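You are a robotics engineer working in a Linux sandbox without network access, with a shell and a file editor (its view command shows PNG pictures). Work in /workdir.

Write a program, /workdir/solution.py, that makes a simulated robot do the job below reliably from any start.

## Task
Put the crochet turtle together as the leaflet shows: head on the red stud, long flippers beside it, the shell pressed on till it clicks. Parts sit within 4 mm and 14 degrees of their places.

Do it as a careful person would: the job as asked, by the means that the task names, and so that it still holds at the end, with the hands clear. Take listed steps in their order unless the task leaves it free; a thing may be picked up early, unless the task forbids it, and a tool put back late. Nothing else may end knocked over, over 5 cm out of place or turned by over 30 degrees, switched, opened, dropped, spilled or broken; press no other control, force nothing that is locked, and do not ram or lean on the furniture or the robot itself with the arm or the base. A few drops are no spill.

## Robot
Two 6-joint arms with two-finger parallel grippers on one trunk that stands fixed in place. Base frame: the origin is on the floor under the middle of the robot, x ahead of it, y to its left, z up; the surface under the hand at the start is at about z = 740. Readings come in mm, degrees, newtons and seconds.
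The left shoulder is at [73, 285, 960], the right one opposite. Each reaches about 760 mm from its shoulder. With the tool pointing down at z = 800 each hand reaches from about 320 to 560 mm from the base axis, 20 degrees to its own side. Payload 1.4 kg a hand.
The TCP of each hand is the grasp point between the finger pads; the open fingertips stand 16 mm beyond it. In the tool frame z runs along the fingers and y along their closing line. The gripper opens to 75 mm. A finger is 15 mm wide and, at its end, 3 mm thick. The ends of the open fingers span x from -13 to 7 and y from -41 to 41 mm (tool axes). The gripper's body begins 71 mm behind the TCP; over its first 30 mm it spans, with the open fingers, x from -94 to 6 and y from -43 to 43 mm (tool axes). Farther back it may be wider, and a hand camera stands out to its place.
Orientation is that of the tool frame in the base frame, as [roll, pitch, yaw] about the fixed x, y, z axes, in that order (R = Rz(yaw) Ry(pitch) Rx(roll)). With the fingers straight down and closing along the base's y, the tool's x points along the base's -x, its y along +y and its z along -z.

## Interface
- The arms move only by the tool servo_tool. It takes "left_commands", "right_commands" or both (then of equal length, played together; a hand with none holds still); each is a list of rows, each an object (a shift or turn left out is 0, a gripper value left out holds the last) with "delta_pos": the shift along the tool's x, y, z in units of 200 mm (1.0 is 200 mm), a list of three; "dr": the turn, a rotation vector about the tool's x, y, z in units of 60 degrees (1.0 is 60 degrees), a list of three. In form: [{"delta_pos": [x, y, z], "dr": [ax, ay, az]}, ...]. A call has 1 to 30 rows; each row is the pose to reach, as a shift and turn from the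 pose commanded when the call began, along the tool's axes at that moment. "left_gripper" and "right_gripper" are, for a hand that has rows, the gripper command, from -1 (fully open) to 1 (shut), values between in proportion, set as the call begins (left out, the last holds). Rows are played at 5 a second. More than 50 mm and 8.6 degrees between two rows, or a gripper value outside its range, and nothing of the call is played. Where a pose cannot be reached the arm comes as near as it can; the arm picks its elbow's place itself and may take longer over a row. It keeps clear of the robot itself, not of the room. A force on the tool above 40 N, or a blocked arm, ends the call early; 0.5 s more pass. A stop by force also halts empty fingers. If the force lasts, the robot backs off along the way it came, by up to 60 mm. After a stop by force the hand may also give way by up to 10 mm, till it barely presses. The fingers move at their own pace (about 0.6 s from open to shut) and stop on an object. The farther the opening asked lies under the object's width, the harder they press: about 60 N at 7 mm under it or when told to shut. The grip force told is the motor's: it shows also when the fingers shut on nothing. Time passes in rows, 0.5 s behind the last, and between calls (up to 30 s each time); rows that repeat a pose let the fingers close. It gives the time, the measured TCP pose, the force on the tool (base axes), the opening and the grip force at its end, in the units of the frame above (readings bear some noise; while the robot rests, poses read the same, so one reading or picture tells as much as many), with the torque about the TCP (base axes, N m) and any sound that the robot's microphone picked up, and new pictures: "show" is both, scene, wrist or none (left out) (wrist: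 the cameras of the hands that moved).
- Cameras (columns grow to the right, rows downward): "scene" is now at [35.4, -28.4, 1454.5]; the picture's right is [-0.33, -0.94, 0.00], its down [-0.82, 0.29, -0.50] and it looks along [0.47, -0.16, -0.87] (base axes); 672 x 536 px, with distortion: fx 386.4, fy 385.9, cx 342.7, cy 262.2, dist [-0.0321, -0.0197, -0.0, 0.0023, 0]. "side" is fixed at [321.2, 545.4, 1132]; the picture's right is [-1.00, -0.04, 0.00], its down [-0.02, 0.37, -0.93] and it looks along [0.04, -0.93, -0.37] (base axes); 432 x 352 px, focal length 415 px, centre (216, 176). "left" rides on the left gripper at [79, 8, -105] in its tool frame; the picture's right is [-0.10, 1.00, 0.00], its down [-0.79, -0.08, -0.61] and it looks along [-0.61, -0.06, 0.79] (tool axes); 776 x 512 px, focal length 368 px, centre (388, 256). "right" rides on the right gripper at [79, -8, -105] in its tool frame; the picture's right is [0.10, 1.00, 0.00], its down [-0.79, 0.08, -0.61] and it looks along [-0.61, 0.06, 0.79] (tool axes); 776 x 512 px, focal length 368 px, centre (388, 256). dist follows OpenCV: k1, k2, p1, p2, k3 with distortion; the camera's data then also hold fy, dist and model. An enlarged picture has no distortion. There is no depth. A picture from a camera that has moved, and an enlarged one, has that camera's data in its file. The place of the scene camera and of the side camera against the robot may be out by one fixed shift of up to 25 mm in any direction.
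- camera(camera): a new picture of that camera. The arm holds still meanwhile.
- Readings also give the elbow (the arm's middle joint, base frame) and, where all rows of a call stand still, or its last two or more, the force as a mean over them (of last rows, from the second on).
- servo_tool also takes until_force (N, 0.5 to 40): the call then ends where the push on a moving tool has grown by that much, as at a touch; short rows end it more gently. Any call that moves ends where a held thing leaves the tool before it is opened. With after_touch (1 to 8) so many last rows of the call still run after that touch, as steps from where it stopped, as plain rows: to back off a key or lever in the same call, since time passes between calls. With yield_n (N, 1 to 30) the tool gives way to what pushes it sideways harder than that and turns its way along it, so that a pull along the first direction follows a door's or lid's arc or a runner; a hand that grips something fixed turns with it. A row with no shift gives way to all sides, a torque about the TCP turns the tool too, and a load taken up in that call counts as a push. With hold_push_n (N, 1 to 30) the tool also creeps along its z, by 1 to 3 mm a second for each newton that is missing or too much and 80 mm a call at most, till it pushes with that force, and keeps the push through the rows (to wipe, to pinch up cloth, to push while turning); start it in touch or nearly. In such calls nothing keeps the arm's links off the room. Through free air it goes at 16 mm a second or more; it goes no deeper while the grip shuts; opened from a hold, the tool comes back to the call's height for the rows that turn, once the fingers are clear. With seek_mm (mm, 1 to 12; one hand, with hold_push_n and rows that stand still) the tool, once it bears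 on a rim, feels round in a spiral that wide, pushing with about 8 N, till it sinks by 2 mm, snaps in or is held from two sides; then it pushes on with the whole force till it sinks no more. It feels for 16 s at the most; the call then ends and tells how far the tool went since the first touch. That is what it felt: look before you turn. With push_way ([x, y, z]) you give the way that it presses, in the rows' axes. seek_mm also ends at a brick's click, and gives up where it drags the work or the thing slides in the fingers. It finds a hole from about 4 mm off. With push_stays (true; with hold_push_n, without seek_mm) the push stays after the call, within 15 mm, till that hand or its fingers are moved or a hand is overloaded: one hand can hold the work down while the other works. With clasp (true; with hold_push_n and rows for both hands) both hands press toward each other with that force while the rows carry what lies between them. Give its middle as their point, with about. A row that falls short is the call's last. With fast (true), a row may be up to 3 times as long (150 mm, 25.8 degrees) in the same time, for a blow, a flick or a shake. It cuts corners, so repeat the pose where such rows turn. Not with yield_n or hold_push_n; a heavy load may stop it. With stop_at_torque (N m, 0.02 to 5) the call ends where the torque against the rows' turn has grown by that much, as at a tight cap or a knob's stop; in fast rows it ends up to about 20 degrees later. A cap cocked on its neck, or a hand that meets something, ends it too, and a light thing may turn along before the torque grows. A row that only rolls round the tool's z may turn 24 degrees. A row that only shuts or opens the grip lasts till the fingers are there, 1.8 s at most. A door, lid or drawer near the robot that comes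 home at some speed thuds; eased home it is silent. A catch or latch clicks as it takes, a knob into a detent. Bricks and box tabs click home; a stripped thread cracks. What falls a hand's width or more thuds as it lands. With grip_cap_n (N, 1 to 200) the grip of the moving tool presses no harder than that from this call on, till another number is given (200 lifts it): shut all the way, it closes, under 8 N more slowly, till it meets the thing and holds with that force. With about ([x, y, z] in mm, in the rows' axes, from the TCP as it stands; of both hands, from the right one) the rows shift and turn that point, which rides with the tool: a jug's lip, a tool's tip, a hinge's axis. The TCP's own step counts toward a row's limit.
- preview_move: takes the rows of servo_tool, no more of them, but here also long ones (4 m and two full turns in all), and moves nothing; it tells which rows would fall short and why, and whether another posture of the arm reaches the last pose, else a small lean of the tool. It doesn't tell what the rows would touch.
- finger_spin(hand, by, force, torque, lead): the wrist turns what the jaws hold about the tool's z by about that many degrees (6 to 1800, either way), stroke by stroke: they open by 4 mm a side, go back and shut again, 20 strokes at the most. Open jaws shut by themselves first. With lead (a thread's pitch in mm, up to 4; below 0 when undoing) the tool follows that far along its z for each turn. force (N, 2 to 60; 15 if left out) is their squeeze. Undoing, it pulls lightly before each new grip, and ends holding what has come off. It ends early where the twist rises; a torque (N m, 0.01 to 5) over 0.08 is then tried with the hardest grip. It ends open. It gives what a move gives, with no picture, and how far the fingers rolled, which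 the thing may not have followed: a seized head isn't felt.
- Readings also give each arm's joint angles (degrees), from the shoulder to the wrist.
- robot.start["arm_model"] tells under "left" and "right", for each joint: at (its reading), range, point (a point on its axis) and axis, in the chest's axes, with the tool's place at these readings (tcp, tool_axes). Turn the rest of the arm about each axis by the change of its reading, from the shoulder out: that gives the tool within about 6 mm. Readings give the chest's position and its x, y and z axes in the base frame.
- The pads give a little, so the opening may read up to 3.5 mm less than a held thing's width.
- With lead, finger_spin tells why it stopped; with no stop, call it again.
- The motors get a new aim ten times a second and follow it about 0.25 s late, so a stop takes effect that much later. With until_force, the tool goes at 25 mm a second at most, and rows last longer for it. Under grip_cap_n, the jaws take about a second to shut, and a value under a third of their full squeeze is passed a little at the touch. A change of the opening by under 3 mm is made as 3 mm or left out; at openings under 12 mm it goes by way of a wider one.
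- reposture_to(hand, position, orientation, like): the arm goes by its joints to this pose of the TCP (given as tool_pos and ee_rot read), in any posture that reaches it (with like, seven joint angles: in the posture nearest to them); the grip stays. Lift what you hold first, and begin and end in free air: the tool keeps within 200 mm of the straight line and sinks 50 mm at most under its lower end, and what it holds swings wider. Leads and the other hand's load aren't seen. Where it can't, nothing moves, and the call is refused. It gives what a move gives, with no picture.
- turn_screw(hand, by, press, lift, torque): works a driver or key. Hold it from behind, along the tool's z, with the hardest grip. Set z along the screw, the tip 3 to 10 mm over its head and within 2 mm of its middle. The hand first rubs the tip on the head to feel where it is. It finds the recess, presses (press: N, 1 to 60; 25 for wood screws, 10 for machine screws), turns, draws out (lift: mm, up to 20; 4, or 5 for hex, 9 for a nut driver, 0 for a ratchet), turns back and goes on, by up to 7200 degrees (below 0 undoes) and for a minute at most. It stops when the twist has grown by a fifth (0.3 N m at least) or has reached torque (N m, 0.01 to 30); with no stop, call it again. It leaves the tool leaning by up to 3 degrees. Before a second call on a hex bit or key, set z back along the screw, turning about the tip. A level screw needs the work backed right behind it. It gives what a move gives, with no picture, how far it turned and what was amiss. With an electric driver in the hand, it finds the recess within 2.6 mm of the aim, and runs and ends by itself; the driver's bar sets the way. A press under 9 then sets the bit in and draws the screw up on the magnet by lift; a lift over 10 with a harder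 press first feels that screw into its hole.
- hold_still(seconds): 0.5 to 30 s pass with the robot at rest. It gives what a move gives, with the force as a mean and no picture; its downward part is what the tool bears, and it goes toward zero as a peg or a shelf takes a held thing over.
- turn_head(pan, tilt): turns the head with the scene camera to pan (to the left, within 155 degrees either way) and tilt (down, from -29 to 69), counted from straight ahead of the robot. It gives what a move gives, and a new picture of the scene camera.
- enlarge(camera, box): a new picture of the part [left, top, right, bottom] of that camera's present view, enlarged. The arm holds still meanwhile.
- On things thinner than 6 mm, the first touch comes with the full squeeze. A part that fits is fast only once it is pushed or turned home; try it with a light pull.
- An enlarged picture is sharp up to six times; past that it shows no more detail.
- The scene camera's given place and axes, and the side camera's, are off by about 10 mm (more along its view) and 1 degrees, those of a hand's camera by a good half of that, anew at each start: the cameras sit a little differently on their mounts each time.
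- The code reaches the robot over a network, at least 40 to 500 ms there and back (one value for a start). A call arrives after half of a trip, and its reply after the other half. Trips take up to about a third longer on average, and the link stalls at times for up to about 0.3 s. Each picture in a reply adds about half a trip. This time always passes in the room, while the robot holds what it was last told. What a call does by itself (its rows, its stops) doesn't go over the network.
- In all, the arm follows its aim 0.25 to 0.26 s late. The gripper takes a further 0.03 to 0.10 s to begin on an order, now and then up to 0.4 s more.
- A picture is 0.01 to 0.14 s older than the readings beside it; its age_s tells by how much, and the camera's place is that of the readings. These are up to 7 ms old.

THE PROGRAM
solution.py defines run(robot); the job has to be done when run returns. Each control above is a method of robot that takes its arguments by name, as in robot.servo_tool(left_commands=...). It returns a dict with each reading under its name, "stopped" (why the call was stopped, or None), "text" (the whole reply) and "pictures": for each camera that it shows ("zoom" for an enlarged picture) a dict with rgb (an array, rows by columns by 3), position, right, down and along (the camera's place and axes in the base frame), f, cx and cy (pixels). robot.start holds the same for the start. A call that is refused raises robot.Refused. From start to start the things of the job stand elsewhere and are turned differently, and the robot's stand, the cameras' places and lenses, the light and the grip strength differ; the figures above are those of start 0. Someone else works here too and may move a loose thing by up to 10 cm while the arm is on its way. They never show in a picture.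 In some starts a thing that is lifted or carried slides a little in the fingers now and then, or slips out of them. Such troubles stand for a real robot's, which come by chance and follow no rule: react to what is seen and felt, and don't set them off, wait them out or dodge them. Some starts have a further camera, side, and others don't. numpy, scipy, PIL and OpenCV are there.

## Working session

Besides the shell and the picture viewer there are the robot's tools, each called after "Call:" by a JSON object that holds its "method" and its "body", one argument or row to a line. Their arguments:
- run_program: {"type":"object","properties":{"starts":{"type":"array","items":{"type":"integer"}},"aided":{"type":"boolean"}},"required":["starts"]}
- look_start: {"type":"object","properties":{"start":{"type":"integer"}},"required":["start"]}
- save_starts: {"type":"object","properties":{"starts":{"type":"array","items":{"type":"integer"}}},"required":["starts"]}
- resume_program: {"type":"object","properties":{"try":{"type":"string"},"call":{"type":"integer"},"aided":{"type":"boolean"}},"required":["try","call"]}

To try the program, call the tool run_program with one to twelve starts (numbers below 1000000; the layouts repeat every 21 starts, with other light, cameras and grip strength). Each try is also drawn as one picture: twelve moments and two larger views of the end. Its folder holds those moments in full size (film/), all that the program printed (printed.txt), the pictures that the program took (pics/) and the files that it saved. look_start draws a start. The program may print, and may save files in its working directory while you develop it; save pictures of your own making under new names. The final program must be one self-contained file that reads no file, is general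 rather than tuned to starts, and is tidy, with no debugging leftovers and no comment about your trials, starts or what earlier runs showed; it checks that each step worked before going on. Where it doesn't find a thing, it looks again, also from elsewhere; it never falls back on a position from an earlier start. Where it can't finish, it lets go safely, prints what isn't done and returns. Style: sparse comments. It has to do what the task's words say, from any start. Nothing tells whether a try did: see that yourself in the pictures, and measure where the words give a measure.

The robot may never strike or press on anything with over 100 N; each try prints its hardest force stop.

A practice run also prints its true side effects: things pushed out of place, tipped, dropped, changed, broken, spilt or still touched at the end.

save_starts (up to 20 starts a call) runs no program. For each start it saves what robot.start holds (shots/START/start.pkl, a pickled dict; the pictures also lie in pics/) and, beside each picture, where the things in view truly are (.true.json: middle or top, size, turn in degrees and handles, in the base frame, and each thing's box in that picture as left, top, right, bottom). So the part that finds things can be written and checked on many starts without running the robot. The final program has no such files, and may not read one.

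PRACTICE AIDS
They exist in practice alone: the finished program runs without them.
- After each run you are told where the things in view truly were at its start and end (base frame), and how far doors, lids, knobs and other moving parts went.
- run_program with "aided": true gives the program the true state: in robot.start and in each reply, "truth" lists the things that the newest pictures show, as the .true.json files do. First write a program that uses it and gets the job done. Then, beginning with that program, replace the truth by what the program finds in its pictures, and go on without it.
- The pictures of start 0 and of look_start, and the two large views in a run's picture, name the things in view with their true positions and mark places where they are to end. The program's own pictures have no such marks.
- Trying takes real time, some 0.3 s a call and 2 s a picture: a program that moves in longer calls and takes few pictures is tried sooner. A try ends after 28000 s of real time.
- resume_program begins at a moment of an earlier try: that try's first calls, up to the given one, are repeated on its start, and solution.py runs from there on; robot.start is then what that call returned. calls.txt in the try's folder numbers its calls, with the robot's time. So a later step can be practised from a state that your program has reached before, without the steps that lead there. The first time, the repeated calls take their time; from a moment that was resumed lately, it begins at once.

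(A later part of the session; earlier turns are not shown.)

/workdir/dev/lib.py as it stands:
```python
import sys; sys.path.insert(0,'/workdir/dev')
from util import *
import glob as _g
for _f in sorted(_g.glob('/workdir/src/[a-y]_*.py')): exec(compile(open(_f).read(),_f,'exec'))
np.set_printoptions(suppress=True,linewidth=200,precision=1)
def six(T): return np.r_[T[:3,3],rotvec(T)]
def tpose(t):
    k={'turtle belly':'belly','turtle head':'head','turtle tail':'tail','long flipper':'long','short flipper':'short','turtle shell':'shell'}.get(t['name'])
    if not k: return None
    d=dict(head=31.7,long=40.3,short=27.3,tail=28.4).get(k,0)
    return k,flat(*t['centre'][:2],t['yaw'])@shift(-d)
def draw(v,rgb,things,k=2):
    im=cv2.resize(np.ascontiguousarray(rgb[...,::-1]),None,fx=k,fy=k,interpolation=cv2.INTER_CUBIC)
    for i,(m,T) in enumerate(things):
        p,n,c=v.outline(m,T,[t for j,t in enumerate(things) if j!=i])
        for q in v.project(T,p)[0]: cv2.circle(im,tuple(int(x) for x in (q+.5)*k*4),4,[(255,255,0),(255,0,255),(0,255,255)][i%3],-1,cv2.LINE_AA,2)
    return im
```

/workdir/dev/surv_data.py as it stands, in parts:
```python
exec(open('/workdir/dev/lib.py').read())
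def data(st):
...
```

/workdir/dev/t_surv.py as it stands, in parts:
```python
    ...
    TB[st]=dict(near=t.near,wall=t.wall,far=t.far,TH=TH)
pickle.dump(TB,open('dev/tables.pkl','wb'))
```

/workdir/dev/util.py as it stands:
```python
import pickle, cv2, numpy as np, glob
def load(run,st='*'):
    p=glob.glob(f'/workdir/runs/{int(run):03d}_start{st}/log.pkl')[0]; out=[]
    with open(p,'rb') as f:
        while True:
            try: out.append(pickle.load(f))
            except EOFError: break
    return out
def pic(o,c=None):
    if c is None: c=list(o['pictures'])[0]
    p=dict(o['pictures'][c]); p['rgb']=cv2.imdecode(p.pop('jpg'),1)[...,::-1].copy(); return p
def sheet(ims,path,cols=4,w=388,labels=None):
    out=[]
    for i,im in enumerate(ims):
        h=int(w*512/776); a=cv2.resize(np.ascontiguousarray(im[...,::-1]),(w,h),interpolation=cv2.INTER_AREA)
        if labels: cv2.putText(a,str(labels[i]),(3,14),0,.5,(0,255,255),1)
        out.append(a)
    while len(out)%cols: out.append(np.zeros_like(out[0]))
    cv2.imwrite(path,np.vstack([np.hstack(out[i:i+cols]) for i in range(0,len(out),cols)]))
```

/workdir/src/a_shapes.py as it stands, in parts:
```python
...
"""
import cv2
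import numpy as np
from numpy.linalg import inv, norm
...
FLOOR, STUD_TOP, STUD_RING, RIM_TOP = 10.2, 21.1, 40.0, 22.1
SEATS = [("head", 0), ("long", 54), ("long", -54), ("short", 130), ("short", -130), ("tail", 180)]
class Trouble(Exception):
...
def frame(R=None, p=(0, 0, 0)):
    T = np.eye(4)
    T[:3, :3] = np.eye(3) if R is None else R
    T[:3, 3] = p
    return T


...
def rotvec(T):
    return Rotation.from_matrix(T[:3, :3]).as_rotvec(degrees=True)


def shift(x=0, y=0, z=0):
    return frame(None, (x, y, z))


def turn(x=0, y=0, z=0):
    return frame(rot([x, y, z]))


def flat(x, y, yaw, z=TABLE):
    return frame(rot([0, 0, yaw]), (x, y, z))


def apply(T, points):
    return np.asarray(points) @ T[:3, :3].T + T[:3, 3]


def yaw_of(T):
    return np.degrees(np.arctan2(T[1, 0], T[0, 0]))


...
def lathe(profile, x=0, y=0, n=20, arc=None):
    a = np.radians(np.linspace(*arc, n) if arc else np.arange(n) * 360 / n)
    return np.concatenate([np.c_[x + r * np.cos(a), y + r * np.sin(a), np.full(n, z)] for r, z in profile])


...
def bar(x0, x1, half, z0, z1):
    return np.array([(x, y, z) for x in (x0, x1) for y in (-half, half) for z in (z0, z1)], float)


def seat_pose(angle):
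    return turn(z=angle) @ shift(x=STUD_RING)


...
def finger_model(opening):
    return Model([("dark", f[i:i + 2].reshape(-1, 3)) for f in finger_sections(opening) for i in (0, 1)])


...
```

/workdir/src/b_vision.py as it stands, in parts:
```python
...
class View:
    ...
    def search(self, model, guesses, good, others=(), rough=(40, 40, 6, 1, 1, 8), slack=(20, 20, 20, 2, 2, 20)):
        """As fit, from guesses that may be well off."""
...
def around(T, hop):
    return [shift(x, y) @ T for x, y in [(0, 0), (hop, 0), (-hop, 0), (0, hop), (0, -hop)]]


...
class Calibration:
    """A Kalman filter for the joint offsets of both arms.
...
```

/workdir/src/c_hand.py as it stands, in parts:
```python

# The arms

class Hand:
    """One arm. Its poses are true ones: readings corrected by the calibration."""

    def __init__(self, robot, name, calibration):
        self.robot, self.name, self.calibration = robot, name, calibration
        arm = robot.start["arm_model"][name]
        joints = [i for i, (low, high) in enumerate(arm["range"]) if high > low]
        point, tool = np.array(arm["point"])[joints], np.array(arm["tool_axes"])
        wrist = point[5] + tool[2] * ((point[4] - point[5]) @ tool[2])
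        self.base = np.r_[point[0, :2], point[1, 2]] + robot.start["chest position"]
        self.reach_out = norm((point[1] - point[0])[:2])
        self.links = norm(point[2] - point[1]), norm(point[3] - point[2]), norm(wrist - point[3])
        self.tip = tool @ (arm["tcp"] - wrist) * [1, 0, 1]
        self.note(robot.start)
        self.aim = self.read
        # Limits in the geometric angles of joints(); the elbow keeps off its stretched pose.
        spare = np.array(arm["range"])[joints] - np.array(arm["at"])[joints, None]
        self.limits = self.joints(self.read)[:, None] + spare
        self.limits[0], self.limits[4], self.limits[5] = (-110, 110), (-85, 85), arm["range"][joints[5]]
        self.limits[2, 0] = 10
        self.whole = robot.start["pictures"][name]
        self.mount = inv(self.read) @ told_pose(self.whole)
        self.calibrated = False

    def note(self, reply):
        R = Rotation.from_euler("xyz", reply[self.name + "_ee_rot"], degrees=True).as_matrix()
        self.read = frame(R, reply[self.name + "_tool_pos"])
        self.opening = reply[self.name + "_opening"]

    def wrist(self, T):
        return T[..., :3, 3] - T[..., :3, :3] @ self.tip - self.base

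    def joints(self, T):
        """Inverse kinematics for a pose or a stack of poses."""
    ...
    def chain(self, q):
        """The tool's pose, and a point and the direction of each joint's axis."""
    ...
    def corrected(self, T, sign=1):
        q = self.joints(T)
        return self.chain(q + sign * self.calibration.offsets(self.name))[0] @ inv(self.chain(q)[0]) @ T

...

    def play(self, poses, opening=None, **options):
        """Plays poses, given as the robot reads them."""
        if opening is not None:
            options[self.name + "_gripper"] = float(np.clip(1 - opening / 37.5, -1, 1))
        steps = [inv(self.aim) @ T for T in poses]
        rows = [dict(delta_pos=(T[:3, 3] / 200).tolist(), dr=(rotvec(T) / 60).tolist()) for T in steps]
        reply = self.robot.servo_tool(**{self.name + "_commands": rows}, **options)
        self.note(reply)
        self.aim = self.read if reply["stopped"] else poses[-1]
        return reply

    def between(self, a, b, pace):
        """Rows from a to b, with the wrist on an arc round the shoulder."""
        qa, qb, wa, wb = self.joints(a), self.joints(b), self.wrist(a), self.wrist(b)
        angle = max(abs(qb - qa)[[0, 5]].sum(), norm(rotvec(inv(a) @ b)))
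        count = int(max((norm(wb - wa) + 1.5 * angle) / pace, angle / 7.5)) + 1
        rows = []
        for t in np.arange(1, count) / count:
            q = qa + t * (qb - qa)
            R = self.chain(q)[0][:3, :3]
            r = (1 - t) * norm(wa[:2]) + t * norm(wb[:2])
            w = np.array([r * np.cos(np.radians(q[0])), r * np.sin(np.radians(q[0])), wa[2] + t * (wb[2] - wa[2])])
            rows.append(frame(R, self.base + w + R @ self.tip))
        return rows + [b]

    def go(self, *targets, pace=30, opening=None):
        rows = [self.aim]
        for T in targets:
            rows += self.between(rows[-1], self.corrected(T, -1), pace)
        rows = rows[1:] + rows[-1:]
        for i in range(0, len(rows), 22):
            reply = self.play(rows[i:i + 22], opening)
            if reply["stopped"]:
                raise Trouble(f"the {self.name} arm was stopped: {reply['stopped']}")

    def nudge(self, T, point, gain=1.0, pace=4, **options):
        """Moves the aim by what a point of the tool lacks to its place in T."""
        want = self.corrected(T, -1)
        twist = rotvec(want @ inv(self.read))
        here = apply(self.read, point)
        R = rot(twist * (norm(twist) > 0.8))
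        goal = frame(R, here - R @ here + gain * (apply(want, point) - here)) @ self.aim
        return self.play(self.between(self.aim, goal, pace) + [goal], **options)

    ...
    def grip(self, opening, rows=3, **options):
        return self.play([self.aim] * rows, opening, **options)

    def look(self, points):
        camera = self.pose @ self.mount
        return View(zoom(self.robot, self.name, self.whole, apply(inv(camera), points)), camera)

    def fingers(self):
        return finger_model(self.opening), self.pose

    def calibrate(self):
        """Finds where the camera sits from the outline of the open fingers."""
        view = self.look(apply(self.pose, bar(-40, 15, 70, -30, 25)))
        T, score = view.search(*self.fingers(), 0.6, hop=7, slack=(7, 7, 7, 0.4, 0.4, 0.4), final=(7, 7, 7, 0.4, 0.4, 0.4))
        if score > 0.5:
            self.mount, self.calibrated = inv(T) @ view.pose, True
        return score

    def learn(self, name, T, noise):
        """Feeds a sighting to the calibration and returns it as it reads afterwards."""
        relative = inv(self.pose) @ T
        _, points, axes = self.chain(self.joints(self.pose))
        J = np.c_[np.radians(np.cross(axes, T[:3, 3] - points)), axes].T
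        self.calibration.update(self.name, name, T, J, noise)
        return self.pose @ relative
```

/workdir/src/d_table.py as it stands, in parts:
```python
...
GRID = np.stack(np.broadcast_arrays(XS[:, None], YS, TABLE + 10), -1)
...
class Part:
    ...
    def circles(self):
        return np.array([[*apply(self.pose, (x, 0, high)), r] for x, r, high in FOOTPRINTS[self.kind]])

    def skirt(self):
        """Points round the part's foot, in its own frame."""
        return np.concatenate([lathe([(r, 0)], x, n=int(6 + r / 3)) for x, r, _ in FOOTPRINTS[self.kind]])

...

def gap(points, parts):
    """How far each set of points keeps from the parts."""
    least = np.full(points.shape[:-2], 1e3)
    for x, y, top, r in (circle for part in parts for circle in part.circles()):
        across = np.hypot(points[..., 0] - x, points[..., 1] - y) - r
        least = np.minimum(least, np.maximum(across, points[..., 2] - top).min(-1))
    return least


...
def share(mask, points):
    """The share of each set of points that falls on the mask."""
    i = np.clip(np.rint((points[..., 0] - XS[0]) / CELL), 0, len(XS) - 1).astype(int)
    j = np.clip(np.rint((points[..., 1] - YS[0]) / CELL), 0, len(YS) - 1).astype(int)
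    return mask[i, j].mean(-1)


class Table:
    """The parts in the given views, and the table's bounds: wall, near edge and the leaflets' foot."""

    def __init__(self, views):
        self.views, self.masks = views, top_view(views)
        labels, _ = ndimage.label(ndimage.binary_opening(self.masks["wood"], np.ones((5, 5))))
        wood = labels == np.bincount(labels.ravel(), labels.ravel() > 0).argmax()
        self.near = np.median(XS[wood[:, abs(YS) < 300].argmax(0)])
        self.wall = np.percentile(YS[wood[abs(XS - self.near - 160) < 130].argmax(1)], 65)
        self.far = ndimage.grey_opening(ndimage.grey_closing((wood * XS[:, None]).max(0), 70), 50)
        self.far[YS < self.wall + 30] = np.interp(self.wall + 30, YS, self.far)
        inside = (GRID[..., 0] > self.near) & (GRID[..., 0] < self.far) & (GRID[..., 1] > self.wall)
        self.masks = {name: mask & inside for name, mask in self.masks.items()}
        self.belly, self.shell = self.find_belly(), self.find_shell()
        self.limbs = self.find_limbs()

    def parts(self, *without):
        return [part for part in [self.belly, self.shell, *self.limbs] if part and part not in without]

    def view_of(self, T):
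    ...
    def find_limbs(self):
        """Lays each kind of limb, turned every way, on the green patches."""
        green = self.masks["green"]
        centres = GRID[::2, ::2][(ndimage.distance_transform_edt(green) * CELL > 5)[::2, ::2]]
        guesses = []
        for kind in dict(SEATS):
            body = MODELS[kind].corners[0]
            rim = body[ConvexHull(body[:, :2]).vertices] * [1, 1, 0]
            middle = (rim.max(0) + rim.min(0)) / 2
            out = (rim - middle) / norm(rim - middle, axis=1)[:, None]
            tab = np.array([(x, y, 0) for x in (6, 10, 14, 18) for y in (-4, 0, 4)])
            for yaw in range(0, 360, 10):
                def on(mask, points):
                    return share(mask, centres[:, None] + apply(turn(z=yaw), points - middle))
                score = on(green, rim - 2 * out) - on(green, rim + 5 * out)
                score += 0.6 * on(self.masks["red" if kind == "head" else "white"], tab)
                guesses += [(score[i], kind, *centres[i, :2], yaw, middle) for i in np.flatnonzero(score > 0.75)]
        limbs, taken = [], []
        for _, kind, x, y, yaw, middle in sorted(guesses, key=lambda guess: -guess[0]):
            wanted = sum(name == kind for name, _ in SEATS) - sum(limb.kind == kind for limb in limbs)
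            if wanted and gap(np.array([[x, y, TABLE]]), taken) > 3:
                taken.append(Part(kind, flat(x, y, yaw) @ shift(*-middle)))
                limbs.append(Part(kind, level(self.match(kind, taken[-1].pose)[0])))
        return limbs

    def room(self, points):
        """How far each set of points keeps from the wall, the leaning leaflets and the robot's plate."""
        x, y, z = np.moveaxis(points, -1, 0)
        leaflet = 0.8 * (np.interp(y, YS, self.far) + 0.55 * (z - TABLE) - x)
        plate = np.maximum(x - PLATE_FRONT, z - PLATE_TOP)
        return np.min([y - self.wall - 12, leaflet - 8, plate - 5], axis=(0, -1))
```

View /workdir/start0/pics/000_scene.png

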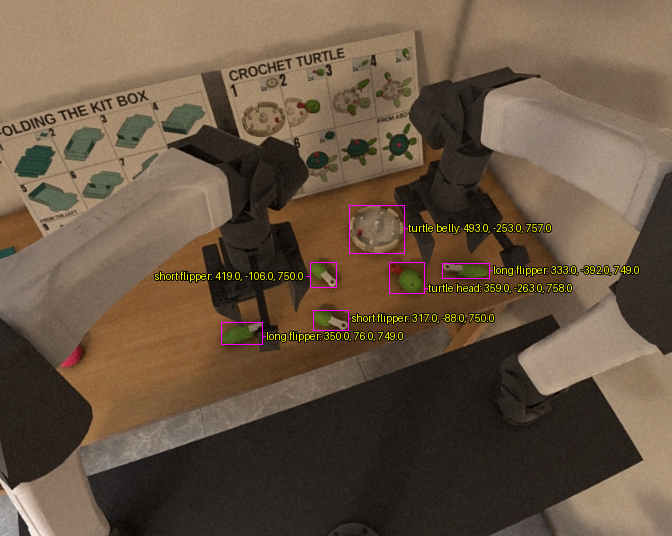

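```bash
cd /workdir; export OMP_NUM_THREADS=1 OPENBLAS_NUM_THREADS=1; cat > dev/plot.py <<'EOF'
exec(open('/workdir/dev/lib.py').read())
def px(p,k=.42): return int((450-p[1])*k), int((720-p[0])*k)
def plot(near,wall,far,parts,label='',k=.42,extra=()):
    im=np.full((int(580*k),int(1100*k),3),235,np.uint8)
    cv2.line(im,px((near,450),k),px((near,wall),k),(0,0,0)); cv2.line(im,px((near,wall),k),px((720,wall),k),(0,0,0))
    cv2.polylines(im,[np.array([px((f,y),k) for f,y in zip(far,YS)])],False,(0,0,0))
    for y in(300,-300): cv2.circle(im,px((60,y),k),int(533*k),(200,150,150))
    for p in parts:
        for i,(x,y,z,r) in enumerate(p.circles()):
            c={'belly':(150,190,200),'shell':(140,140,0)}.get(p.kind,(0,160,0) if i>1 else (0,0,255) if p.kind=='head' else (120,120,120))
            cv2.circle(im,px((x,y),k),int(r*k),c,-1)
        if p.kind=='belly': cv2.circle(im,px(apply(p.pose,(40,0,0)),k),3,(0,0,255),-1)
    for pts in extra:
        for q in pts: cv2.circle(im,px(q,k),1,(255,0,255),-1)
    cv2.putText(im,str(label),(4,14),0,.45,(0,0,0)); cv2.rectangle(im,(0,0),im.shape[1::-1],(0,0,0))
    return im
def grid(ims,path,cols=4):
    ims=list(ims)
    while len(ims)%cols: ims.append(ims[0]*0)
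    cv2.imwrite(path,np.vstack([np.hstack(ims[i:i+cols]) for i in range(0,len(ims),cols)]))
if __name__=='__main__':
    TB=pickle.load(open('dev/tables.pkl','rb'))
    grid([plot(t['near'],t['wall'],t['far'],[Part(k,T) for k,T in t['TH']],st) for st,t in TB.items()],'v/s.png')
EOF
python dev/plot.py; cat runs/010_start33/printed.txt | tail -30; python - <<'EOF'
exec(open('/workdir/dev/lib.py').read())
L=load(10,33)
print(L[0][3]['arm_model'])
print(L[-1][3]['text'])
print([k for k in L[-1][3]])
print(L[0][3]['truth'])
EOF
```

```text
0.7028458118720502 0.7359154929577465 [  82.1   -7.  -102.2]
sight belly 0.77 [-1.8  1.9  3.8  1.2 -1.4  1.2] -> [405.7 -42.5 740.2] offs [-0.   0.5  0.3  0.1 -1.5  0. ]
sight shell 0.72 [-3.5  2.4  0.5 -0.6  0.   2.2] -> [ 477.6 -287.4  740.3] offs [-0.   0.5  0.3  0.  -1.6 -0. ]
sight belly 0.77 [ 0.9  0.9 -0.3  0.2  0.1 -0.1] -> [406.4 -43.2 739.9] offs [-0.   0.5  0.3  0.1 -1.6  0.4]
sight shell 0.73 [-3.7  3.5  0.1 -0.5  0.   1.6] -> [ 477.3 -286.5  740.1] offs [-0.   0.5  0.3  0.1 -1.6  0.1]
sight shell 0.64 [-0.2  2.  -0.6 -0.5 -0.1  0.8] -> [ 476.9 -284.   739.6] offs [-0.   0.4  0.4  0.1 -1.7  0.3]
True [-0.3  0.2  0.2 -0.  -0.1  0.1]
grip 26.4 53.3 [-0.7  0.1  0.2 -0.1 -0.2  0.1]
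in hand 0.64 [-0.4  0.2 -0.   0.   0.3  0.2] 26.4
True
0 [-0.2  0.2 35.6  0.1 -0.5  0.2] [-1.0, -0.6, 1.4] 26.4 None
1 [-0.1  0.1 35.3  0.1 -0.6  0.2] [1.6, 0.7, 4.4] 26.4 None
2 [ 0.   0.4 34.9  0.  -0.6  0.2] [0.5, -0.1, 7.0] 26.4 None
3 [ 0.1  0.  34.4  0.2 -1.1  0.2] [1.5, 0.6, 9.8] 26.4 None
4 [ 0.   0.1 34.   0.3 -1.   0.2] [0.4, 0.0, 13.2] 26.4 None
5 [ 0.1  0.5 33.5  0.2 -1.2  0.2] [0.4, -0.2, 15.3] 26.4 None
6 [ 0.1  0.9 33.   0.3 -1.3  0.2] [0.4, -0.9, 18.6] 26.4 None
7 [-3.1  1.  22.8  0.7 -0.4  0.2] [1.1, 0.1, -0.1] 26.4 stopped in row 5 (right hand): the force on the tool passed its limit at 46 N (the readings are from after the stop); the commanded pose is now the measured one
8 [ 0.4  2.  21.8  0.9 -1.1  0.2] [3.3, 2.9, 3.9] 26.4 None
9 [ 0.3  2.3 21.4  0.9 -1.1  0.2] [3.5, 3.2, 7.7] 26.4 None
10 [ 0.6  2.  21.   0.9 -1.3  0.2] [2.0, 0.6, 9.4] 26.4 None
11 [ 0.8  2.3 20.5  0.9 -1.4  0.2] [2.2, 2.0, 12.3] 26.4 None
12 [ 1.1  1.6 19.8  0.7 -1.4  0.1] [2.6, 2.1, 15.3] 26.4 None
13 [ 1.4  1.5 19.3  0.7 -1.6  0.1] [2.0, 0.6, 18.0] 26.4 None
14 [ 1.2  1.3 19.   0.7 -1.6  0.1] [-0.9, -0.5, 21.0] 26.4 None
15 [ 1.3  1.7 18.3  0.7 -1.6  0.1] [-4.3, -3.1, 23.7] 26.4 None
[('turtle belly', [413.0, -49.0, 757.0], -70.0, 0), ('turtle shell', [413.0, -49.0, 792.0], 126.0, 0)]
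[('turtle belly', [413.0, -49.0, 757.0], -70.0, 0), ('turtle shell', [413.0, -49.0, 792.0], 126.0, 0)]
{'left': {'at': [12.69, 9.12, 0.0, 100.42, 71.71, 90.12, 12.52], 'range': [[-148.0, 173.0], [-88.0, 118.0], [0.0, 0.0], [2.0, 175.0], [-88.0, 88.0], [2.0, 178.0], [-118.0, 118.0]], 'point': [[60.0, 300.0, -40.9], [79.5, 295.6, 0.0], [79.5, 295.6, 0.0], [120.3, 286.4, 260.7], [365.2, 231.3, 235.3], [402.1, 223.0, 160.4], [362.9, 231.9, 126.0]], 'axis': [[0.0, 0.0, -1.0], [0.2197, 0.9756, 0.0], [0.0, 0.0, 0.0], [0.2197, 0.9756, 0.0], [0.2197, 0.9756, 0.0], [0.9753, -0.2196, -0.0218], [0.0208, -0.0069, 0.9998]], 'slides': [False, False, False, False, False, False, False], 'tcp': [316.2, 232.9, -4.1], 'tool_axes': [[-0.9998, 0.003, 0.0208], [0.0031, 1.0, 0.0068], [-0.0208, 0.0069, -0.9998]]}, 'right': {'at': [32.55, 18.43, 0.0, 88.36, 73.16, 89.72, 32.39], 'range': [[-148.0, 173.0], [-88.0, 118.0], [0.0, 0.0], [2.0, 175.0], [-88.0, 88.0], [2.0, 178.0], [-118.0, 118.0]], 'point': [[60.0, -300.0, -40.9], [76.8, -289.2, 0.0], [76.8, -289.2, 0.0], [147.2, -244.3, 250.5], [359.5, -108.8, 237.1], [392.9, -87.5, 163.1], [359.5, -108.6, 127.8]], 'axis': [[0.0, 0.0, 1.0], [-0.538, 0.8429, 0.0], [0.0, 0.0, 0.0], [-0.538, 0.8429, 0.0], [-0.538, 0.8429, 0.0], [-0.8429, -0.538, -0.0008], [-0.0019, 0.0045, -1.0]], 'slides': [False, False, False, False, False, False, False], 'tcp': [315.3, -108.2, -3.1], 'tool_axes': [[-1.0, -0.0029, 0.0019], [-0.0028, 1.0, 0.0045], [-0.0019, 0.0045, -1.0]]}}
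taken
['stopped', 'text', 'taken', 'truth', 'pictures']
[{'name': 'turtle belly', 'centre': [412.0, -49.0, 757.0], 'size': [120.0, 120.0, 35.0], 'yaw': -71.0, 'tilt': 0, 'foot_top_z': [740.0, 775.0]}, {'name': 'turtle head', 'centre': [249.0, -235.0, 758.0], 'size': [83.0, 42.0, 37.0], 'yaw': 37.0, 'tilt': 0, 'foot_top_z': [740.0, 777.0]}, {'name': 'turtle tail', 'centre': [463.0, 189.0, 748.0], 'size': [74.0, 21.0, 17.0], 'yaw': -8.0, 'tilt': 0, 'foot_top_z': [740.0, 757.0]}, {'name': 'long flipper', 'centre': [379.0, 231.0, 749.0], 'size': [98.0, 32.0, 19.0], 'yaw': -83.0, 'tilt': 0, 'foot_top_z': [740.0, 759.0]}, {'name': 'short flipper', 'centre': [492.0, 95.0, 750.0], 'size': [72.0, 30.0, 20.0], 'yaw': 142.0, 'tilt': 0, 'foot_top_z': [740.0, 760.0]}, {'name': 'long flipper', 'centre': [351.0, -262.0, 749.0], 'size': [98.0, 32.0, 19.0], 'yaw': -73.0, 'tilt': 0, 'foot_top_z': [740.0, 759.0]}, {'name': 'short flipper', 'centre': [275.0, 66.0, 750.0], 'size': [72.0, 30.0, 20.0], 'yaw': 172.0, 'tilt': 0, 'foot_top_z': [740.0, 760.0]}, {'name': 'turtle shell', 'centre': [481.0, -290.0, 770.0], 'size': [122.0, 119.0, 60.0], 'yaw': 106.0, 'tilt': 0, 'foot_top_z': [740.0, 800.0]}, {'name': 'leaflet', 'centre': [689.0, -80.0, 873.0], 'size': [420.0, 193.0, 265.0], 'yaw': -90.0, 'tilt': 0, 'foot_top_z': [740.0, 1005.0]}, {'name': 'skein', 'centre': [365.0, 565.0, 753.0], 'size': [48.0, 47.0, 27.0], 'yaw': -60.0, 'tilt': 0, 'foot_top_z': [740.0, 767.0]}, {'name': 'skein', 'centre': [445.0, 565.0, 753.0], 'size': [48.0, 47.0, 27.0], 'yaw': -20.0, 'tilt': 0, 'foot_top_z': [740.0, 767.0]}, {'name': 'leaflet', 'centre': [689.0, 380.0, 873.0], 'size': [420.0, 193.0, 265.0], 'yaw': -90.0, 'tilt': 0, 'foot_top_z': [740.0, 1005.0]}, {'name': 'skein', 'centre': [525.0, 565.0, 753.0], 'size':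 [48.0, 47.0, 27.0], 'yaw': 20.0, 'tilt': 0, 'foot_top_z': [740.0, 767.0]}]
```

View /workdir/v/s.png

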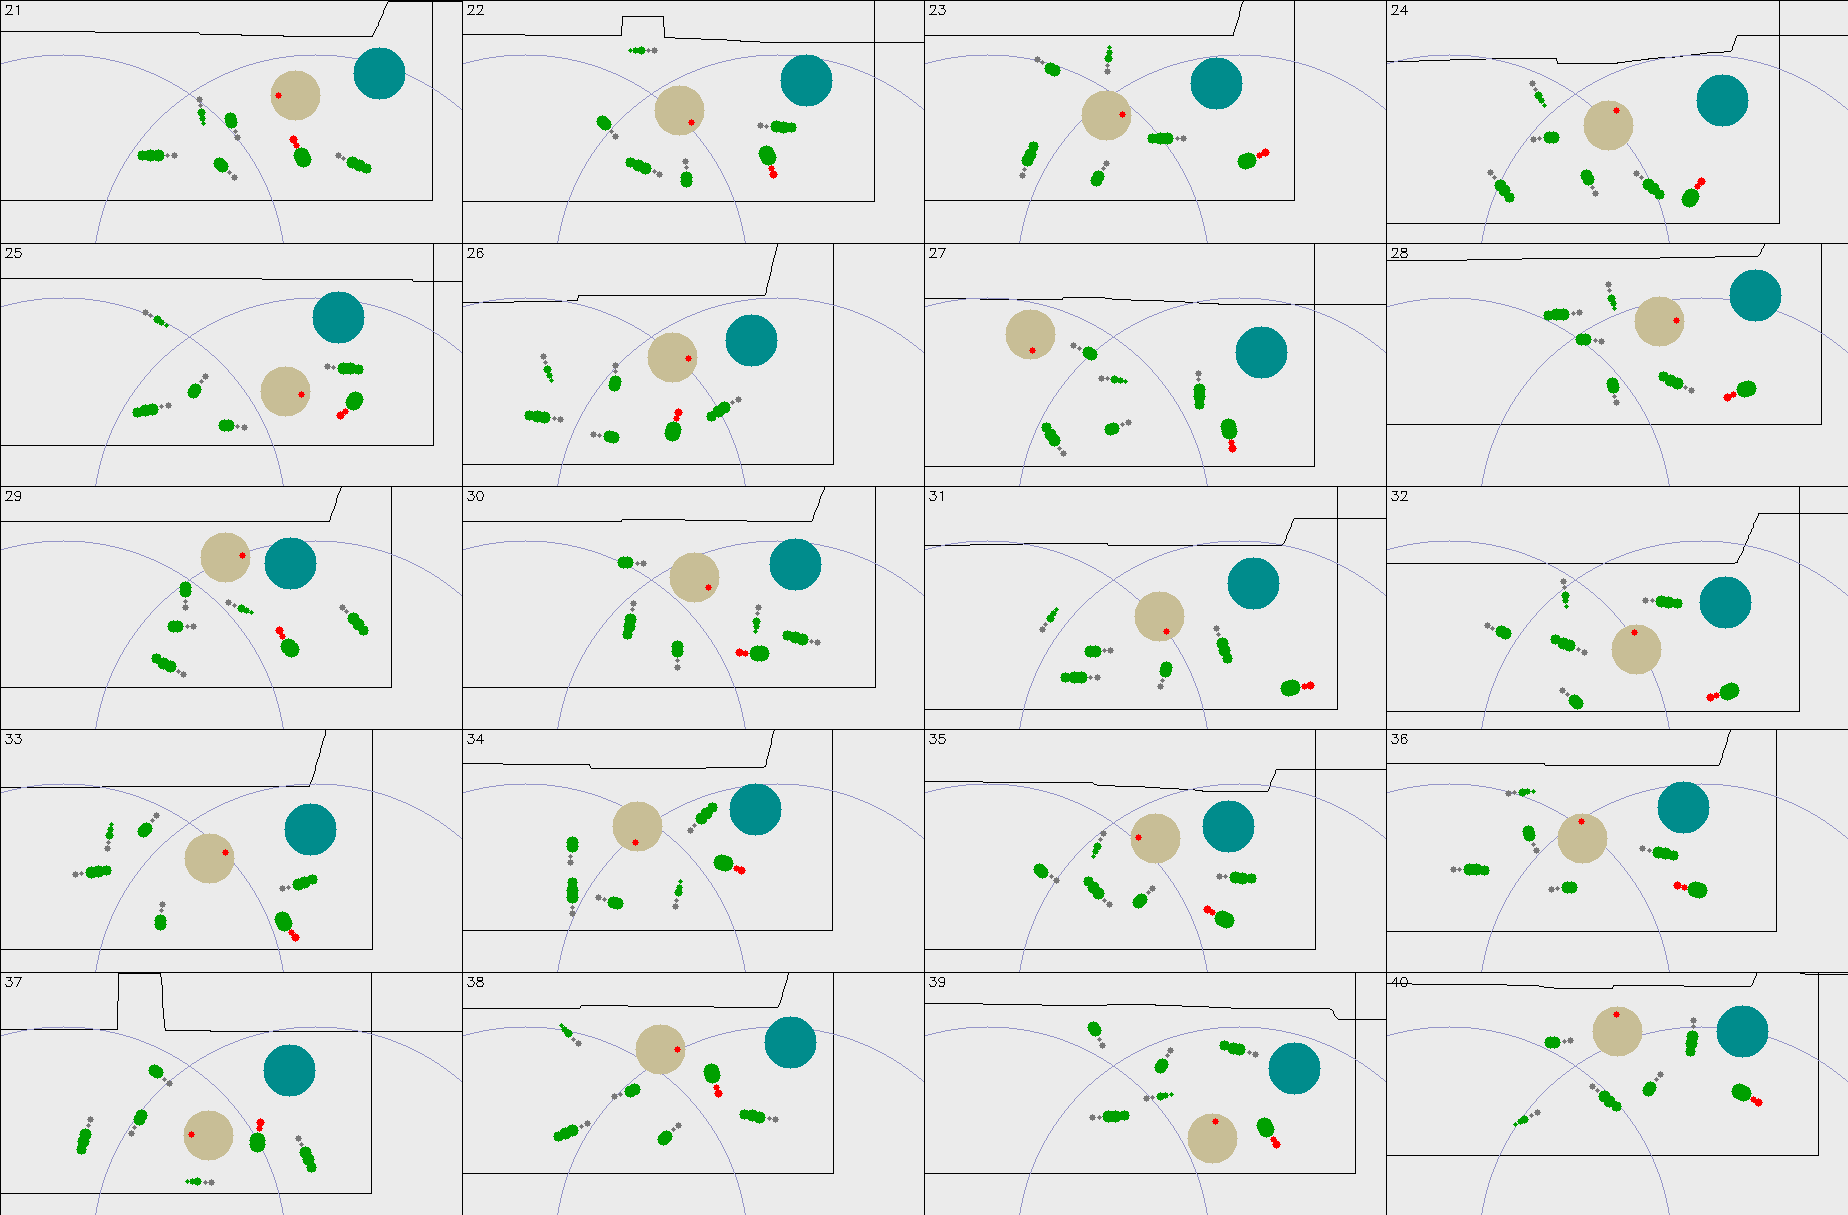

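```bash
cd /workdir; python - <<'EOF'
import re
s=open('src/c_hand.py').read()
a=s.index('    def play(self'); b=s.index('    def nudge(self')
s=s[:a]+'''    def play(self, poses, opening=None, **options):
        """Plays poses, given as the robot reads them."""
        if opening is not None:
            options[self.name + "_gripper"] = float(np.clip(1 - opening / 37.5, -1, 1))
        for i in range(0, len(poses), 22):
            chunk = poses[i:i + 22]
            rows = [dict(delta_pos=(T[:3, 3] / 200).tolist(), dr=(rotvec(T) / 60).tolist())
                    for T in inv(self.aim) @ chunk]
            reply = self.robot.servo_tool(**{self.name + "_commands": rows}, **options)
            self.note(reply)
            self.aim = self.read if reply["stopped"] else chunk[-1]
            if reply["stopped"]:
                raise Trouble(f"the {self.name} arm was stopped: {reply['stopped']}")

    def between(self, a, b, pace):
        """Rows from a to b, with the wrist on an arc round the shoulder."""
        qa, qb, wa, wb = self.joints(a), self.joints(b), self.wrist(a), self.wrist(b)
        dq = qb - qa
        angle = np.hypot(abs(dq[0]) + abs(dq[5]), abs(dq[1:4].sum()) + abs(dq[4]))
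        count = int(max((norm(wb - wa) + 1.5 * angle) / pace, angle / 7.5)) + 1
        rows = []
        for t in np.arange(1, count) / count:
            q = qa + t * dq
            R = self.chain(q)[0][:3, :3]
            r = (1 - t) * norm(wa[:2]) + t * norm(wb[:2])
            w = np.array([r * np.cos(np.radians(q[0])), r * np.sin(np.radians(q[0])), wa[2] + t * (wb[2] - wa[2])])
            rows.append(frame(R, self.base + w + R @ self.tip))
        return rows + [b]

    def path(self, poses, pace):
        return [T for a, b in zip(poses, poses[1:]) for T in self.between(a, b, pace)]

    def go(self, *targets, pace=30, opening=None):
        rows = self.path([self.aim] + [self.corrected(T, -1) for T in targets], pace)
        self.play(rows + rows[-1:], opening)
        if norm((self.read - self.aim)[:3, 3]) > 30:
            raise Trouble(f"the {self.name} arm fell short")

    def drawn_in(self, T):
        """The same posture of the wrist, in the middle of the arm's working space."""
        w = self.wrist(T)
        swing = turn(z=-22 * np.sign(self.base[1]) - self.joints(T)[0])
        inward = np.r_[w[:2], 0] * (340 / norm(w[:2]) - 1)
        return shift(*self.base) @ swing @ shift(*inward - self.base) @ T

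'''+s[b:]
s=s.replace('''    def nudge(self, T, point, gain=1.0, pace=4, **options):''','''    def nudge(self, T, point=(0, 0, 0), gain=1.0, pace=4, opening=None):''')
s=s.replace('''        return self.play(self.between(self.aim, goal, pace) + [goal], **options)''','''        self.play(self.between(self.aim, goal, pace) + [goal], opening)''')
s=s.replace('''        return self.play([self.aim] * rows, opening, **options)''','''        self.play([self.aim] * rows, opening, **options)''')
a=s.index('    def calibrate(self'); b=s.index('    def learn(self')
s=s[:a]+'''    def calibrate(self):
        """Finds where the camera sits from the outline of the open fingers."""
        view = self.look(apply(self.pose, bar(-40, 15, 70, -30, 25)))
        moves = [shift(z=z) @ T for T in around(np.eye(4), 6) for z in (0, 10, -10, 20, -20)]
        guesses = [view.pose @ move @ view.back @ self.pose for move in moves]
        slack = (12, 12, 12, 0.4, 0.4, 0.4)
        T, score = view.search(finger_model(self.opening), guesses, 0.62, (), slack, slack)
        debug('calibrate', self.name, score, (inv(T) @ view.pose)[:3, 3])  # DEBUG
        if score > self.certainty:
            self.mount, self.certainty = inv(T) @ view.pose, score

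'''+s[b:]
s=s.replace('''        self.calibrated = False
''','''        self.certainty = 0.45
        self.rest = shift(330, self.base[1], 1130) @ turn(y=-50) @ DOWN
        self.load = self.held = self.origin = None
''')
s=s.replace('''        self.opening = reply[self.name + "_opening"]
''','''        self.opening, self.force = reply[self.name + "_opening"], reply[self.name + "_ft_force"]
        self.heard = reply.get("heard")
''')
s=s.replace('''# The arms

''','''# The arms

DOWN = turn(y=180)


''')
open('src/c_hand.py','w').write(s)

s=open('src/a_shapes.py').read()
s=s.replace('''    return np.asarray(points) @ T[:3, :3].T + T[:3, 3]
''','''    """Points moved by a pose, or by each of a stack of poses."""
    return np.asarray(points) @ T[..., :3, :3].swapaxes(-1, -2) + (T[:3, 3] if T.ndim == 2 else T[:, None, :3, 3])
''')
s=s.replace('''import cv2
''','''from collections import Counter, namedtuple
from itertools import product

import cv2
''')
open('src/a_shapes.py','w').write(s)

s=open('src/d_table.py').read()
s=s.replace('''    def __init__(self, views):
''','''    def __init__(self, views, filled):
''')
s=s.replace('''        self.limbs = self.find_limbs()

    def parts(self, *without):
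        return [part for part in [self.belly, self.shell, *self.limbs] if part and part not in without]
''','''        self.seated = {seat: limb_at(self.belly.pose, seat) for seat in filled if self.belly}
        self.seated = {seat: limb for seat, limb in self.seated.items()
                       if share(self.masks["green"], apply(limb.pose, lathe([(3, 0), (7, 0)], 43))) > 0.3}
        self.loose = self.find_limbs()

    def parts(self, *without):
        parts = [self.belly, self.shell, *self.seated.values(), *self.loose]
        return [part for part in parts if part and part not in without]
''')
s=s.replace('''        limbs, taken = [], []
''','''        limbs, taken = [], list(self.seated.values())
''')
s=s.replace('''sum(limb.kind == kind for limb in limbs)''','''sum(limb.kind == kind for limb in taken)''')
s=s.replace('''def gap(points, parts):''','''def limb_at(belly, seat):
    return Part(seat[0], belly @ seat_pose(seat[1]))


def gap(points, parts):''')
open('src/d_table.py','w').write(s)
EOF
cat > src/e_plan.py <<'EOF'


# Planning

# Where each part is gripped: how far along it, its width there, the height of the fingertips.
GRIPS = dict(head=(47, 42, 9), long=(47, 31, 3), short=(43, 30, 3), tail=(35, 20, 2.5),
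             belly=(0, 21, 13), shell=(0, 28, 42))
FINGERTIP, STAND_OFF = 12.5, 55
LEANS = list(product((0, -15, 15, -30, 30), (0, -12, 12, -23, 23)))
Move = namedtuple("Move", "hand grasp part goal seat", defaults=[None])


class Grasp:
    def __init__(self, kind, yaw=0, pitch=0, roll=0):
        x, self.width, z = GRIPS[kind]
        z += 6 * np.sin(np.radians(abs(pitch))) + self.width / 2 * np.sin(np.radians(abs(roll)))
        self.pose = shift(x, 0, z) @ turn(z=yaw) @ turn(x=roll) @ turn(y=pitch) @ DOWN @ shift(z=-FINGERTIP)
        self.opening = self.width + 15
        self.cost = abs(pitch) / 25 + abs(roll) / 7
        self.key = kind, yaw, pitch, roll


def grasps(kind, leans=((0, 0),)):
    yaws = range(0, 360, 20) if kind in ("belly", "shell") else (0, 180)
    return [Grasp(kind, yaw, *lean) for lean in leans for yaw in yaws]


def hand_outline(opening):
    """Points on the fingers, the gripper's body, the camera and the wrist."""
    y = opening / 2
    half = np.array([(-6, y + 3, FINGERTIP), (6, y + 3, FINGERTIP), (0, y, FINGERTIP), (6, y + 8, -13),
                     (-28, y + 8, -13), (-51, y + 20, -45), (6, y + 20, -45), (-94, 43, -57), (-94, 0, -57),
                     (6, 43, -71), (100, 22, -105), (-44, 50, -166), (-94, 30, -166)])
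    return np.r_[half, half * [1, -1, 1]]


def places(xs, ys, yaws):
    return np.array([flat(*place) for place in product(xs, ys, yaws)])


class Planner:
    """Chooses the next move. Costs count roughly in moves; inf stands for impossible."""

    def __init__(self, table, hands, failures):
        self.table, self.hands, self.failures = table, hands, failures
        self.todo = [seat for seat in SEATS if seat not in table.seated]

    def cost(self, hand, grasp, poses, obstacles=(), spare_needed=2):
        tools = poses @ grasp.pose
        spare = np.minimum(hand.spare(tools), hand.spare(tools @ shift(z=-STAND_OFF)))
        points = apply(tools, hand_outline(grasp.opening))
        clear = np.minimum(gap(points, obstacles), self.table.room(points))
        cost = grasp.cost + np.maximum(0, 14 - spare) / 10 + np.maximum(0, 8 - clear) / 8
        cost += 0.7 * self.failures[hand.name, grasp.key]
        return np.where((spare > spare_needed) & (clear > -3), cost, np.inf)

    def ways(self, part, choice):
        """Cost, hand and grasp of the ways to take a part, the best first."""
        ways = [(self.cost(hand, grasp, part.pose, self.table.parts(part)), hand, grasp)
                for hand in self.hands for grasp in choice]
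        return sorted((way for way in ways if way[0] < np.inf), key=lambda way: way[0])

    def seat_costs(self, bellies, seat, spare_needed=2):
        """For each hand, the cost of filling a seat with the belly at these poses."""
        poses = bellies @ seat_pose(seat[1])
        supported = (poses @ shift(x=50))[..., 0, 3] > self.table.near + 12
        fits = supported & (self.table.room(apply(poses, limb_at(np.eye(4), seat).skirt())) > 0)
        costs = [self.cost(hand, Grasp(seat[0]), poses, (), spare_needed) for hand in self.hands]
        return np.where(fits, costs, np.inf)

    def in_the_way(self, part, bellies, seats):
        """Whether a part lies where the belly, these limbs or the fingers that bring them have to go."""
        points = [self.table.belly.skirt()]
        for seat in seats:
            limb, grasp = limb_at(np.eye(4), seat), Grasp(seat[0])
            points += [apply(limb.pose, limb.skirt()), apply(limb.pose @ grasp.pose, hand_outline(grasp.opening))]
        return gap(apply(bellies, np.concatenate(points)), [part]) < 7

    def relay(self, part, site):
        """Moves a part to a free spot, if possible one from which it can go straight to its seat."""
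        table = self.table
        spots = places(np.arange(table.near + 15, 600, 25), np.arange(table.wall + 40, 400, 25), range(0, 360, 30))
        turtle = [Part("belly", site)] + [limb_at(site, seat) for seat in SEATS]
        obstacles = table.parts(part) + turtle
        skirts = apply(spots, part.skirt())
        free = (skirts[..., 0].min(1) > table.near + 10) & (table.room(skirts) > 12)
        free &= share(table.masks["wood"], skirts) > 0.8
        spots, clear = spots[free], gap(skirts[free], obstacles)
        spots, clear = spots[clear > 16], clear[clear > 16]
        ways = self.ways(part, grasps(part.kind, LEANS))[:10]
        if not ways or not len(spots):
            raise Trouble(f"no way to move the {part.kind} was found")
        seats = [seat for seat in self.todo if seat[0] == part.kind][:1]
        finishers = self.seat_costs(site, seats[0]) if seats else [
            min(self.cost(hand, grasp, site) for grasp in grasps(part.kind)) for hand in self.hands]
        ready, onward = np.full(len(spots), 20.0), []
        for hand, finish in zip(self.hands, finishers):
            costs = [self.cost(hand, grasp, spots, obstacles, 6) for grasp in grasps(part.kind)]
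            ready = np.minimum(ready, finish + (costs[0] if seats else np.min(costs, axis=0)))
            onward += costs
        value = np.min([ready] + [1.5 + cost + (cost + ready).min() for cost in onward], axis=0)
        value += np.maximum(0, 35 - clear) / 40
        value += sum(norm((spots - T)[:, :2, 3], axis=1) for T in (part.pose, site)) / 600
        totals = np.array([value + cost + self.cost(hand, grasp, spots, obstacles, 6) for cost, hand, grasp in ways])
        i, j = np.unravel_index(totals.argmin(), totals.shape)
        if totals[i, j] == np.inf:
            raise Trouble(f"no free spot for the {part.kind} was found")
        return Move(*ways[i][1:], part, spots[j])

    def move_belly(self):
        """Takes the belly to where the open seats are within reach, after clearing that place."""
        table, belly = self.table, self.table.belly
        sites = places(np.arange(table.near + 70, 500, 12), range(-180, 181, 20), range(0, 360, 8))
        costs = np.array([self.seat_costs(sites, seat, 6) for seat in self.todo])
        easiest = costs.min(1)
        total = np.minimum(easiest, 6).sum(0) + easiest[0]
        for seat in table.seated:
            skirts = apply(sites @ seat_pose(seat[1]), table.seated[seat].skirt())
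            total[(skirts[..., 0].min(1) < table.near) | (table.room(skirts) < 0)] = np.inf
        best = total.argsort()[:1500]
        sites, costs, total = sites[best], costs[..., best], total[best]
        others = table.parts(belly, *table.seated.values())
        for part in others:
            own = [i for i, seat in enumerate(self.todo) if seat[0] == part.kind]
            direct = np.zeros(len(sites), bool)
            for _, hand, _ in self.ways(part, [Grasp(part.kind)]):
                direct |= (costs[own, self.hands.index(hand)] < np.inf).any(0)
            total += 0.5 * ~direct + self.in_the_way(part, sites, SEATS) * np.where(own and direct, 1, 0.5 if own else 2)
        total += norm((sites - belly.pose)[:, :2, 3], axis=1) / 300
        ways = self.ways(belly, grasps("belly", LEANS[::5]))[:40]
        totals = np.array([total + cost + self.cost(hand, grasp, sites, (), 6) for cost, hand, grasp in ways])
        if not ways or totals.min() == np.inf:
            raise Trouble("no place for the belly was found")
        i, j = np.unravel_index(totals.argmin(), totals.shape)
        for part in others:
            if self.in_the_way(part, sites[j], table.seated):
                return self.relay(part, sites[j])
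        return Move(*ways[i][1:], belly, sites[j])

    def next_move(self):
        table, belly = self.table, self.table.belly.pose
        if not self.todo:
            return self.shell_move()
        seat, costs = self.todo[0], np.array([self.seat_costs(belly, seat) for seat in self.todo])
        if costs[0].min() == np.inf or not table.seated and costs.min(1).max() == np.inf and self.may_roam:
            return self.move_belly()
        blockers = [part for part in table.parts(table.belly, *table.seated.values())
                    if self.in_the_way(part, belly, [seat])]
        limbs = [limb for limb in table.loose if limb.kind == seat[0]]
        if not limbs:
            raise Trouble(f"the {seat[0]} wasn't found")
        options = [(cost + costs[0, self.hands.index(hand)], Move(hand, grasp, limb, belly, seat))
                   for limb in limbs if set(blockers) <= {limb} for cost, hand, grasp in self.ways(limb, [Grasp(seat[0])])]
        cost, move = min(options, key=lambda option: option[0], default=(np.inf, None))
        if cost < costs[0].min() + 2:
            return move
        return self.relay((blockers or limbs)[0], belly)

    def shell_move(self):
        shell, belly = self.table.shell, self.table.belly.pose
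        if not shell:
            raise Trouble("the shell wasn't found")
        goals = places(belly[:1, 3], belly[1:2, 3], range(0, 360, 10))
        options = []
        for cost, hand, grasp in self.ways(shell, grasps("shell")):
            rolls = abs(hand.joints(goals @ grasp.pose)[:, 5]) + abs(hand.joints(shell.pose @ grasp.pose)[5])
            totals = cost + self.cost(hand, grasp, shift(z=RIM_TOP) @ goals, (), 4) + rolls / 200
            options.append((totals.min(), Move(hand, grasp, shell, goals[totals.argmin()], "shell")))
        cost, move = min(options, key=lambda option: option[0], default=(np.inf, None))
        return move if cost < 4 else self.relay(shell, belly)

    may_roam = True
EOF
cat >> dev/lib.py <<'EOF'
def debug(*a): pass
EOF
cat > dev/t_plan.py <<'EOF'
__name__='x'
exec(open('/workdir/dev/plot.py').read())
import time,types
TB=pickle.load(open('dev/tables.pkl','rb'))
S=load(10,33)[0][3]; S=dict(S); S['pictures']={c:pic(S,c) for c in S['pictures']}
rb=types.SimpleNamespace(start=S); C=Calibration(); H=[Hand(rb,n,C) for n in('left','right')]
ims=[]
for st in ([int(a) for a in sys.argv[1:]] or TB):
    d=TB[st]; t=Table.__new__(Table); t.near,t.wall,t.far=d['near'],d['wall'],d['far']
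    P=[Part(k,T) for k,T in d['TH']]; t.belly=[p for p in P if p.kind=='belly'][0]; t.shell=[p for p in P if p.kind=='shell'][0]
    t.loose=[p for p in P if p.kind not in('belly','shell')]; t.seated={}; line=''; t0=time.time()
    for n in range(25):
        t.masks=dict(wood=gap(GRID[...,None,:],t.parts())>0)
        try: m=Planner(t,H,Counter()).next_move()
        except Trouble as e: line+=' !!'+str(e); break
        lean='' if not m.grasp.cost else str(m.grasp.key[2:])
        line+=' %s:%s%s%s'%(m.hand.name[0],m.part.kind[:3].upper() if m.seat else m.part.kind[:3],'r' if m.grasp.key[1]==180 and m.part in t.loose else '',lean)
        if m.seat=='shell': break
        if m.seat: t.loose.remove(m.part); t.seated[m.seat]=limb_at(t.belly.pose,m.seat)
        else:
            m.part.pose=m.goal
            if m.part is t.belly: t.seated={s:limb_at(m.goal,s) for s in t.seated}; im=plot(t.near,t.wall,t.far,t.parts()+[limb_at(m.goal,s) for s in SEATS],st); line+=str(np.r_[m.goal[:2,3],yaw_of(m.goal)].round())
    ims.append(im)
    print(st,n+1,'%.0fs'%(time.time()-t0),line,flush=True)
grid(ims,'v/s.png')
EOF
export OMP_NUM_THREADS=1 OPENBLAS_NUM_THREADS=1; python dev/t_plan.py
```

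```text
Traceback (most recent call last):
  File "/workdir/dev/t_plan.py", line 14, in <module>
    try: m=Planner(t,H,Counter()).next_move()
           ~~~~~~~~~~~~~~~~~~~~~~~~~~~~~~~~^^
  File "/workdir/src/e_plan.py", line 146, in next_move
    return self.move_belly()
           ~~~~~~~~~~~~~~~^^
  File "/workdir/src/e_plan.py", line 128, in move_belly
    total += 0.5 * ~direct + self.in_the_way(part, sites, SEATS) * np.where(own and direct, 1, 0.5 if own else 2)
                             ~~~~~~~~~~~~~~~~~~~~~~~~~~~~~~~~~~~~^~~~~~~~~~~~~~~~~~~~~~~~~~~~~~~~~~~~~~~~~~~~~~~~
ValueError: operands could not be broadcast together with shapes (1500,) (0,) 
```

```bash
cd /workdir; sed -i 's/np.where(own and direct, 1, 0.5 if own else 2)/(0.5 + 0.5 * direct if own else 2)/' src/e_plan.py; export OMP_NUM_THREADS=1 OPENBLAS_NUM_THREADS=1; python dev/t_plan.py
```

```text
21 12 17s  r:lon r:bel[360.  60.  80.] r:hear(-15, 0) l:HEA r:LON r:lon l:LON l:SHO r:SHO r:tair l:TAI r:SHE
22 10 12s  r:shor r:bel[ 382. -120.  -40.] r:HEA r:LON r:LON r:SHO l:SHO l:tai(15, -12) r:TAI r:SHE
23 12 14s  r:shor l:bel[396.  40.  80.] r:hear(-15, 0) l:HEA r:LON l:LON l:SHO l:sho r:SHO l:tai(-30, 0) l:TAI r:SHE
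24 12 13s  r:bel[ 378. -120.  -32.] r:hear r:HEA l:lonr r:LON r:lonr r:LON r:SHO l:SHO l:tair r:TAI r:SHE
25 10 9s  r:bel[ 392. -160.  -48.] r:HEA r:LON r:LON r:SHO l:shor l:SHO r:tair(-30, 0) r:TAI r:SHE
26 11 10s  r:bel[394. -40. 104.] l:shor r:HEA r:LON l:LON l:SHO l:sho r:SHO l:tair r:TAI r:SHE
27 12 19s  l:lon l:bel[354. 160.  48.] r:hea l:HEA l:LON r:lonr l:LON r:SHO l:SHO l:TAI r:she l:SHE
28 13 19s  r:bel[382.  40.  80.] r:hea(15, 0) l:HEA r:LON l:lon(15, 0) l:LON l:shor(-15, 0) l:SHO r:SHO r:tair(-30, 0) l:TAI r:she(-30, 0) r:SHE
29 12 13s  r:bel[358. -80. 160.] r:hear r:HEA l:LON r:lonr(15, 0) r:LON r:tair r:SHO r:sho(-15, 0) r:SHO r:TAI r:SHE
30 11 14s  r:sho r:bel[ 370. -100.  -32.] r:HEA r:LON l:lonr r:LON r:SHO l:SHO r:tair r:TAI r:SHE
31 10 7s  r:hear l:HEA r:lonr r:LON r:LON r:SHO r:SHO l:tai r:TAI r:SHE
32 12 12s  r:bel[ 362. -140.  -40.] r:lon r:HEA r:LON r:LON l:shor r:SHO r:shor l:SHO l:tair r:TAI r:SHE
33 11 10s  l:bel[398. -40. -80.] r:HEA r:LON l:LON l:shor l:SHO l:shor r:SHO l:tai r:TAI r:SHE
34 10 10s  r:tai l:bel[382. -20. 160.] r:HEA l:LON r:LON l:sho r:SHO l:SHO r:TAI r:SHE
35 10 10s  l:shor r:bel[ 372. -100.  -32.] r:hear r:HEA r:LON r:LON r:SHO l:SHO r:TAI r:SHE
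36 11 12s  l:sho r:bel[392. -40. -80.] r:HEA r:LON l:LON l:SHO l:shor r:SHO l:tair r:TAI r:SHE
37 12 11s  l:bel[358. -20. 152.] r:hear r:HEA l:lonr l:LON r:lonr r:LON l:sho r:SHO l:SHO r:TAI r:SHE
38 12 16s  r:sho r:bel(15, 0)[358. -80. 152.] r:HEA l:lonr l:LON r:LON r:SHO r:SHO l:tai(-15, 0) r:TAI r:she(-15, 0) r:SHE
39 11 11s  r:bel[ 358. -180.  128.] r:HEA l:LON r:tair r:LON l:sho(-15, -12) r:SHO r:shor r:SHO r:TAI r:SHE
40 13 18s  r:lonr r:bel(15, 0)[376. -60.  96.] r:HEA r:LON r:lonr(-15, 0) l:LON l:sho(15, 0) l:SHO r:shor r:SHO l:tair r:TAI r:SHE
```

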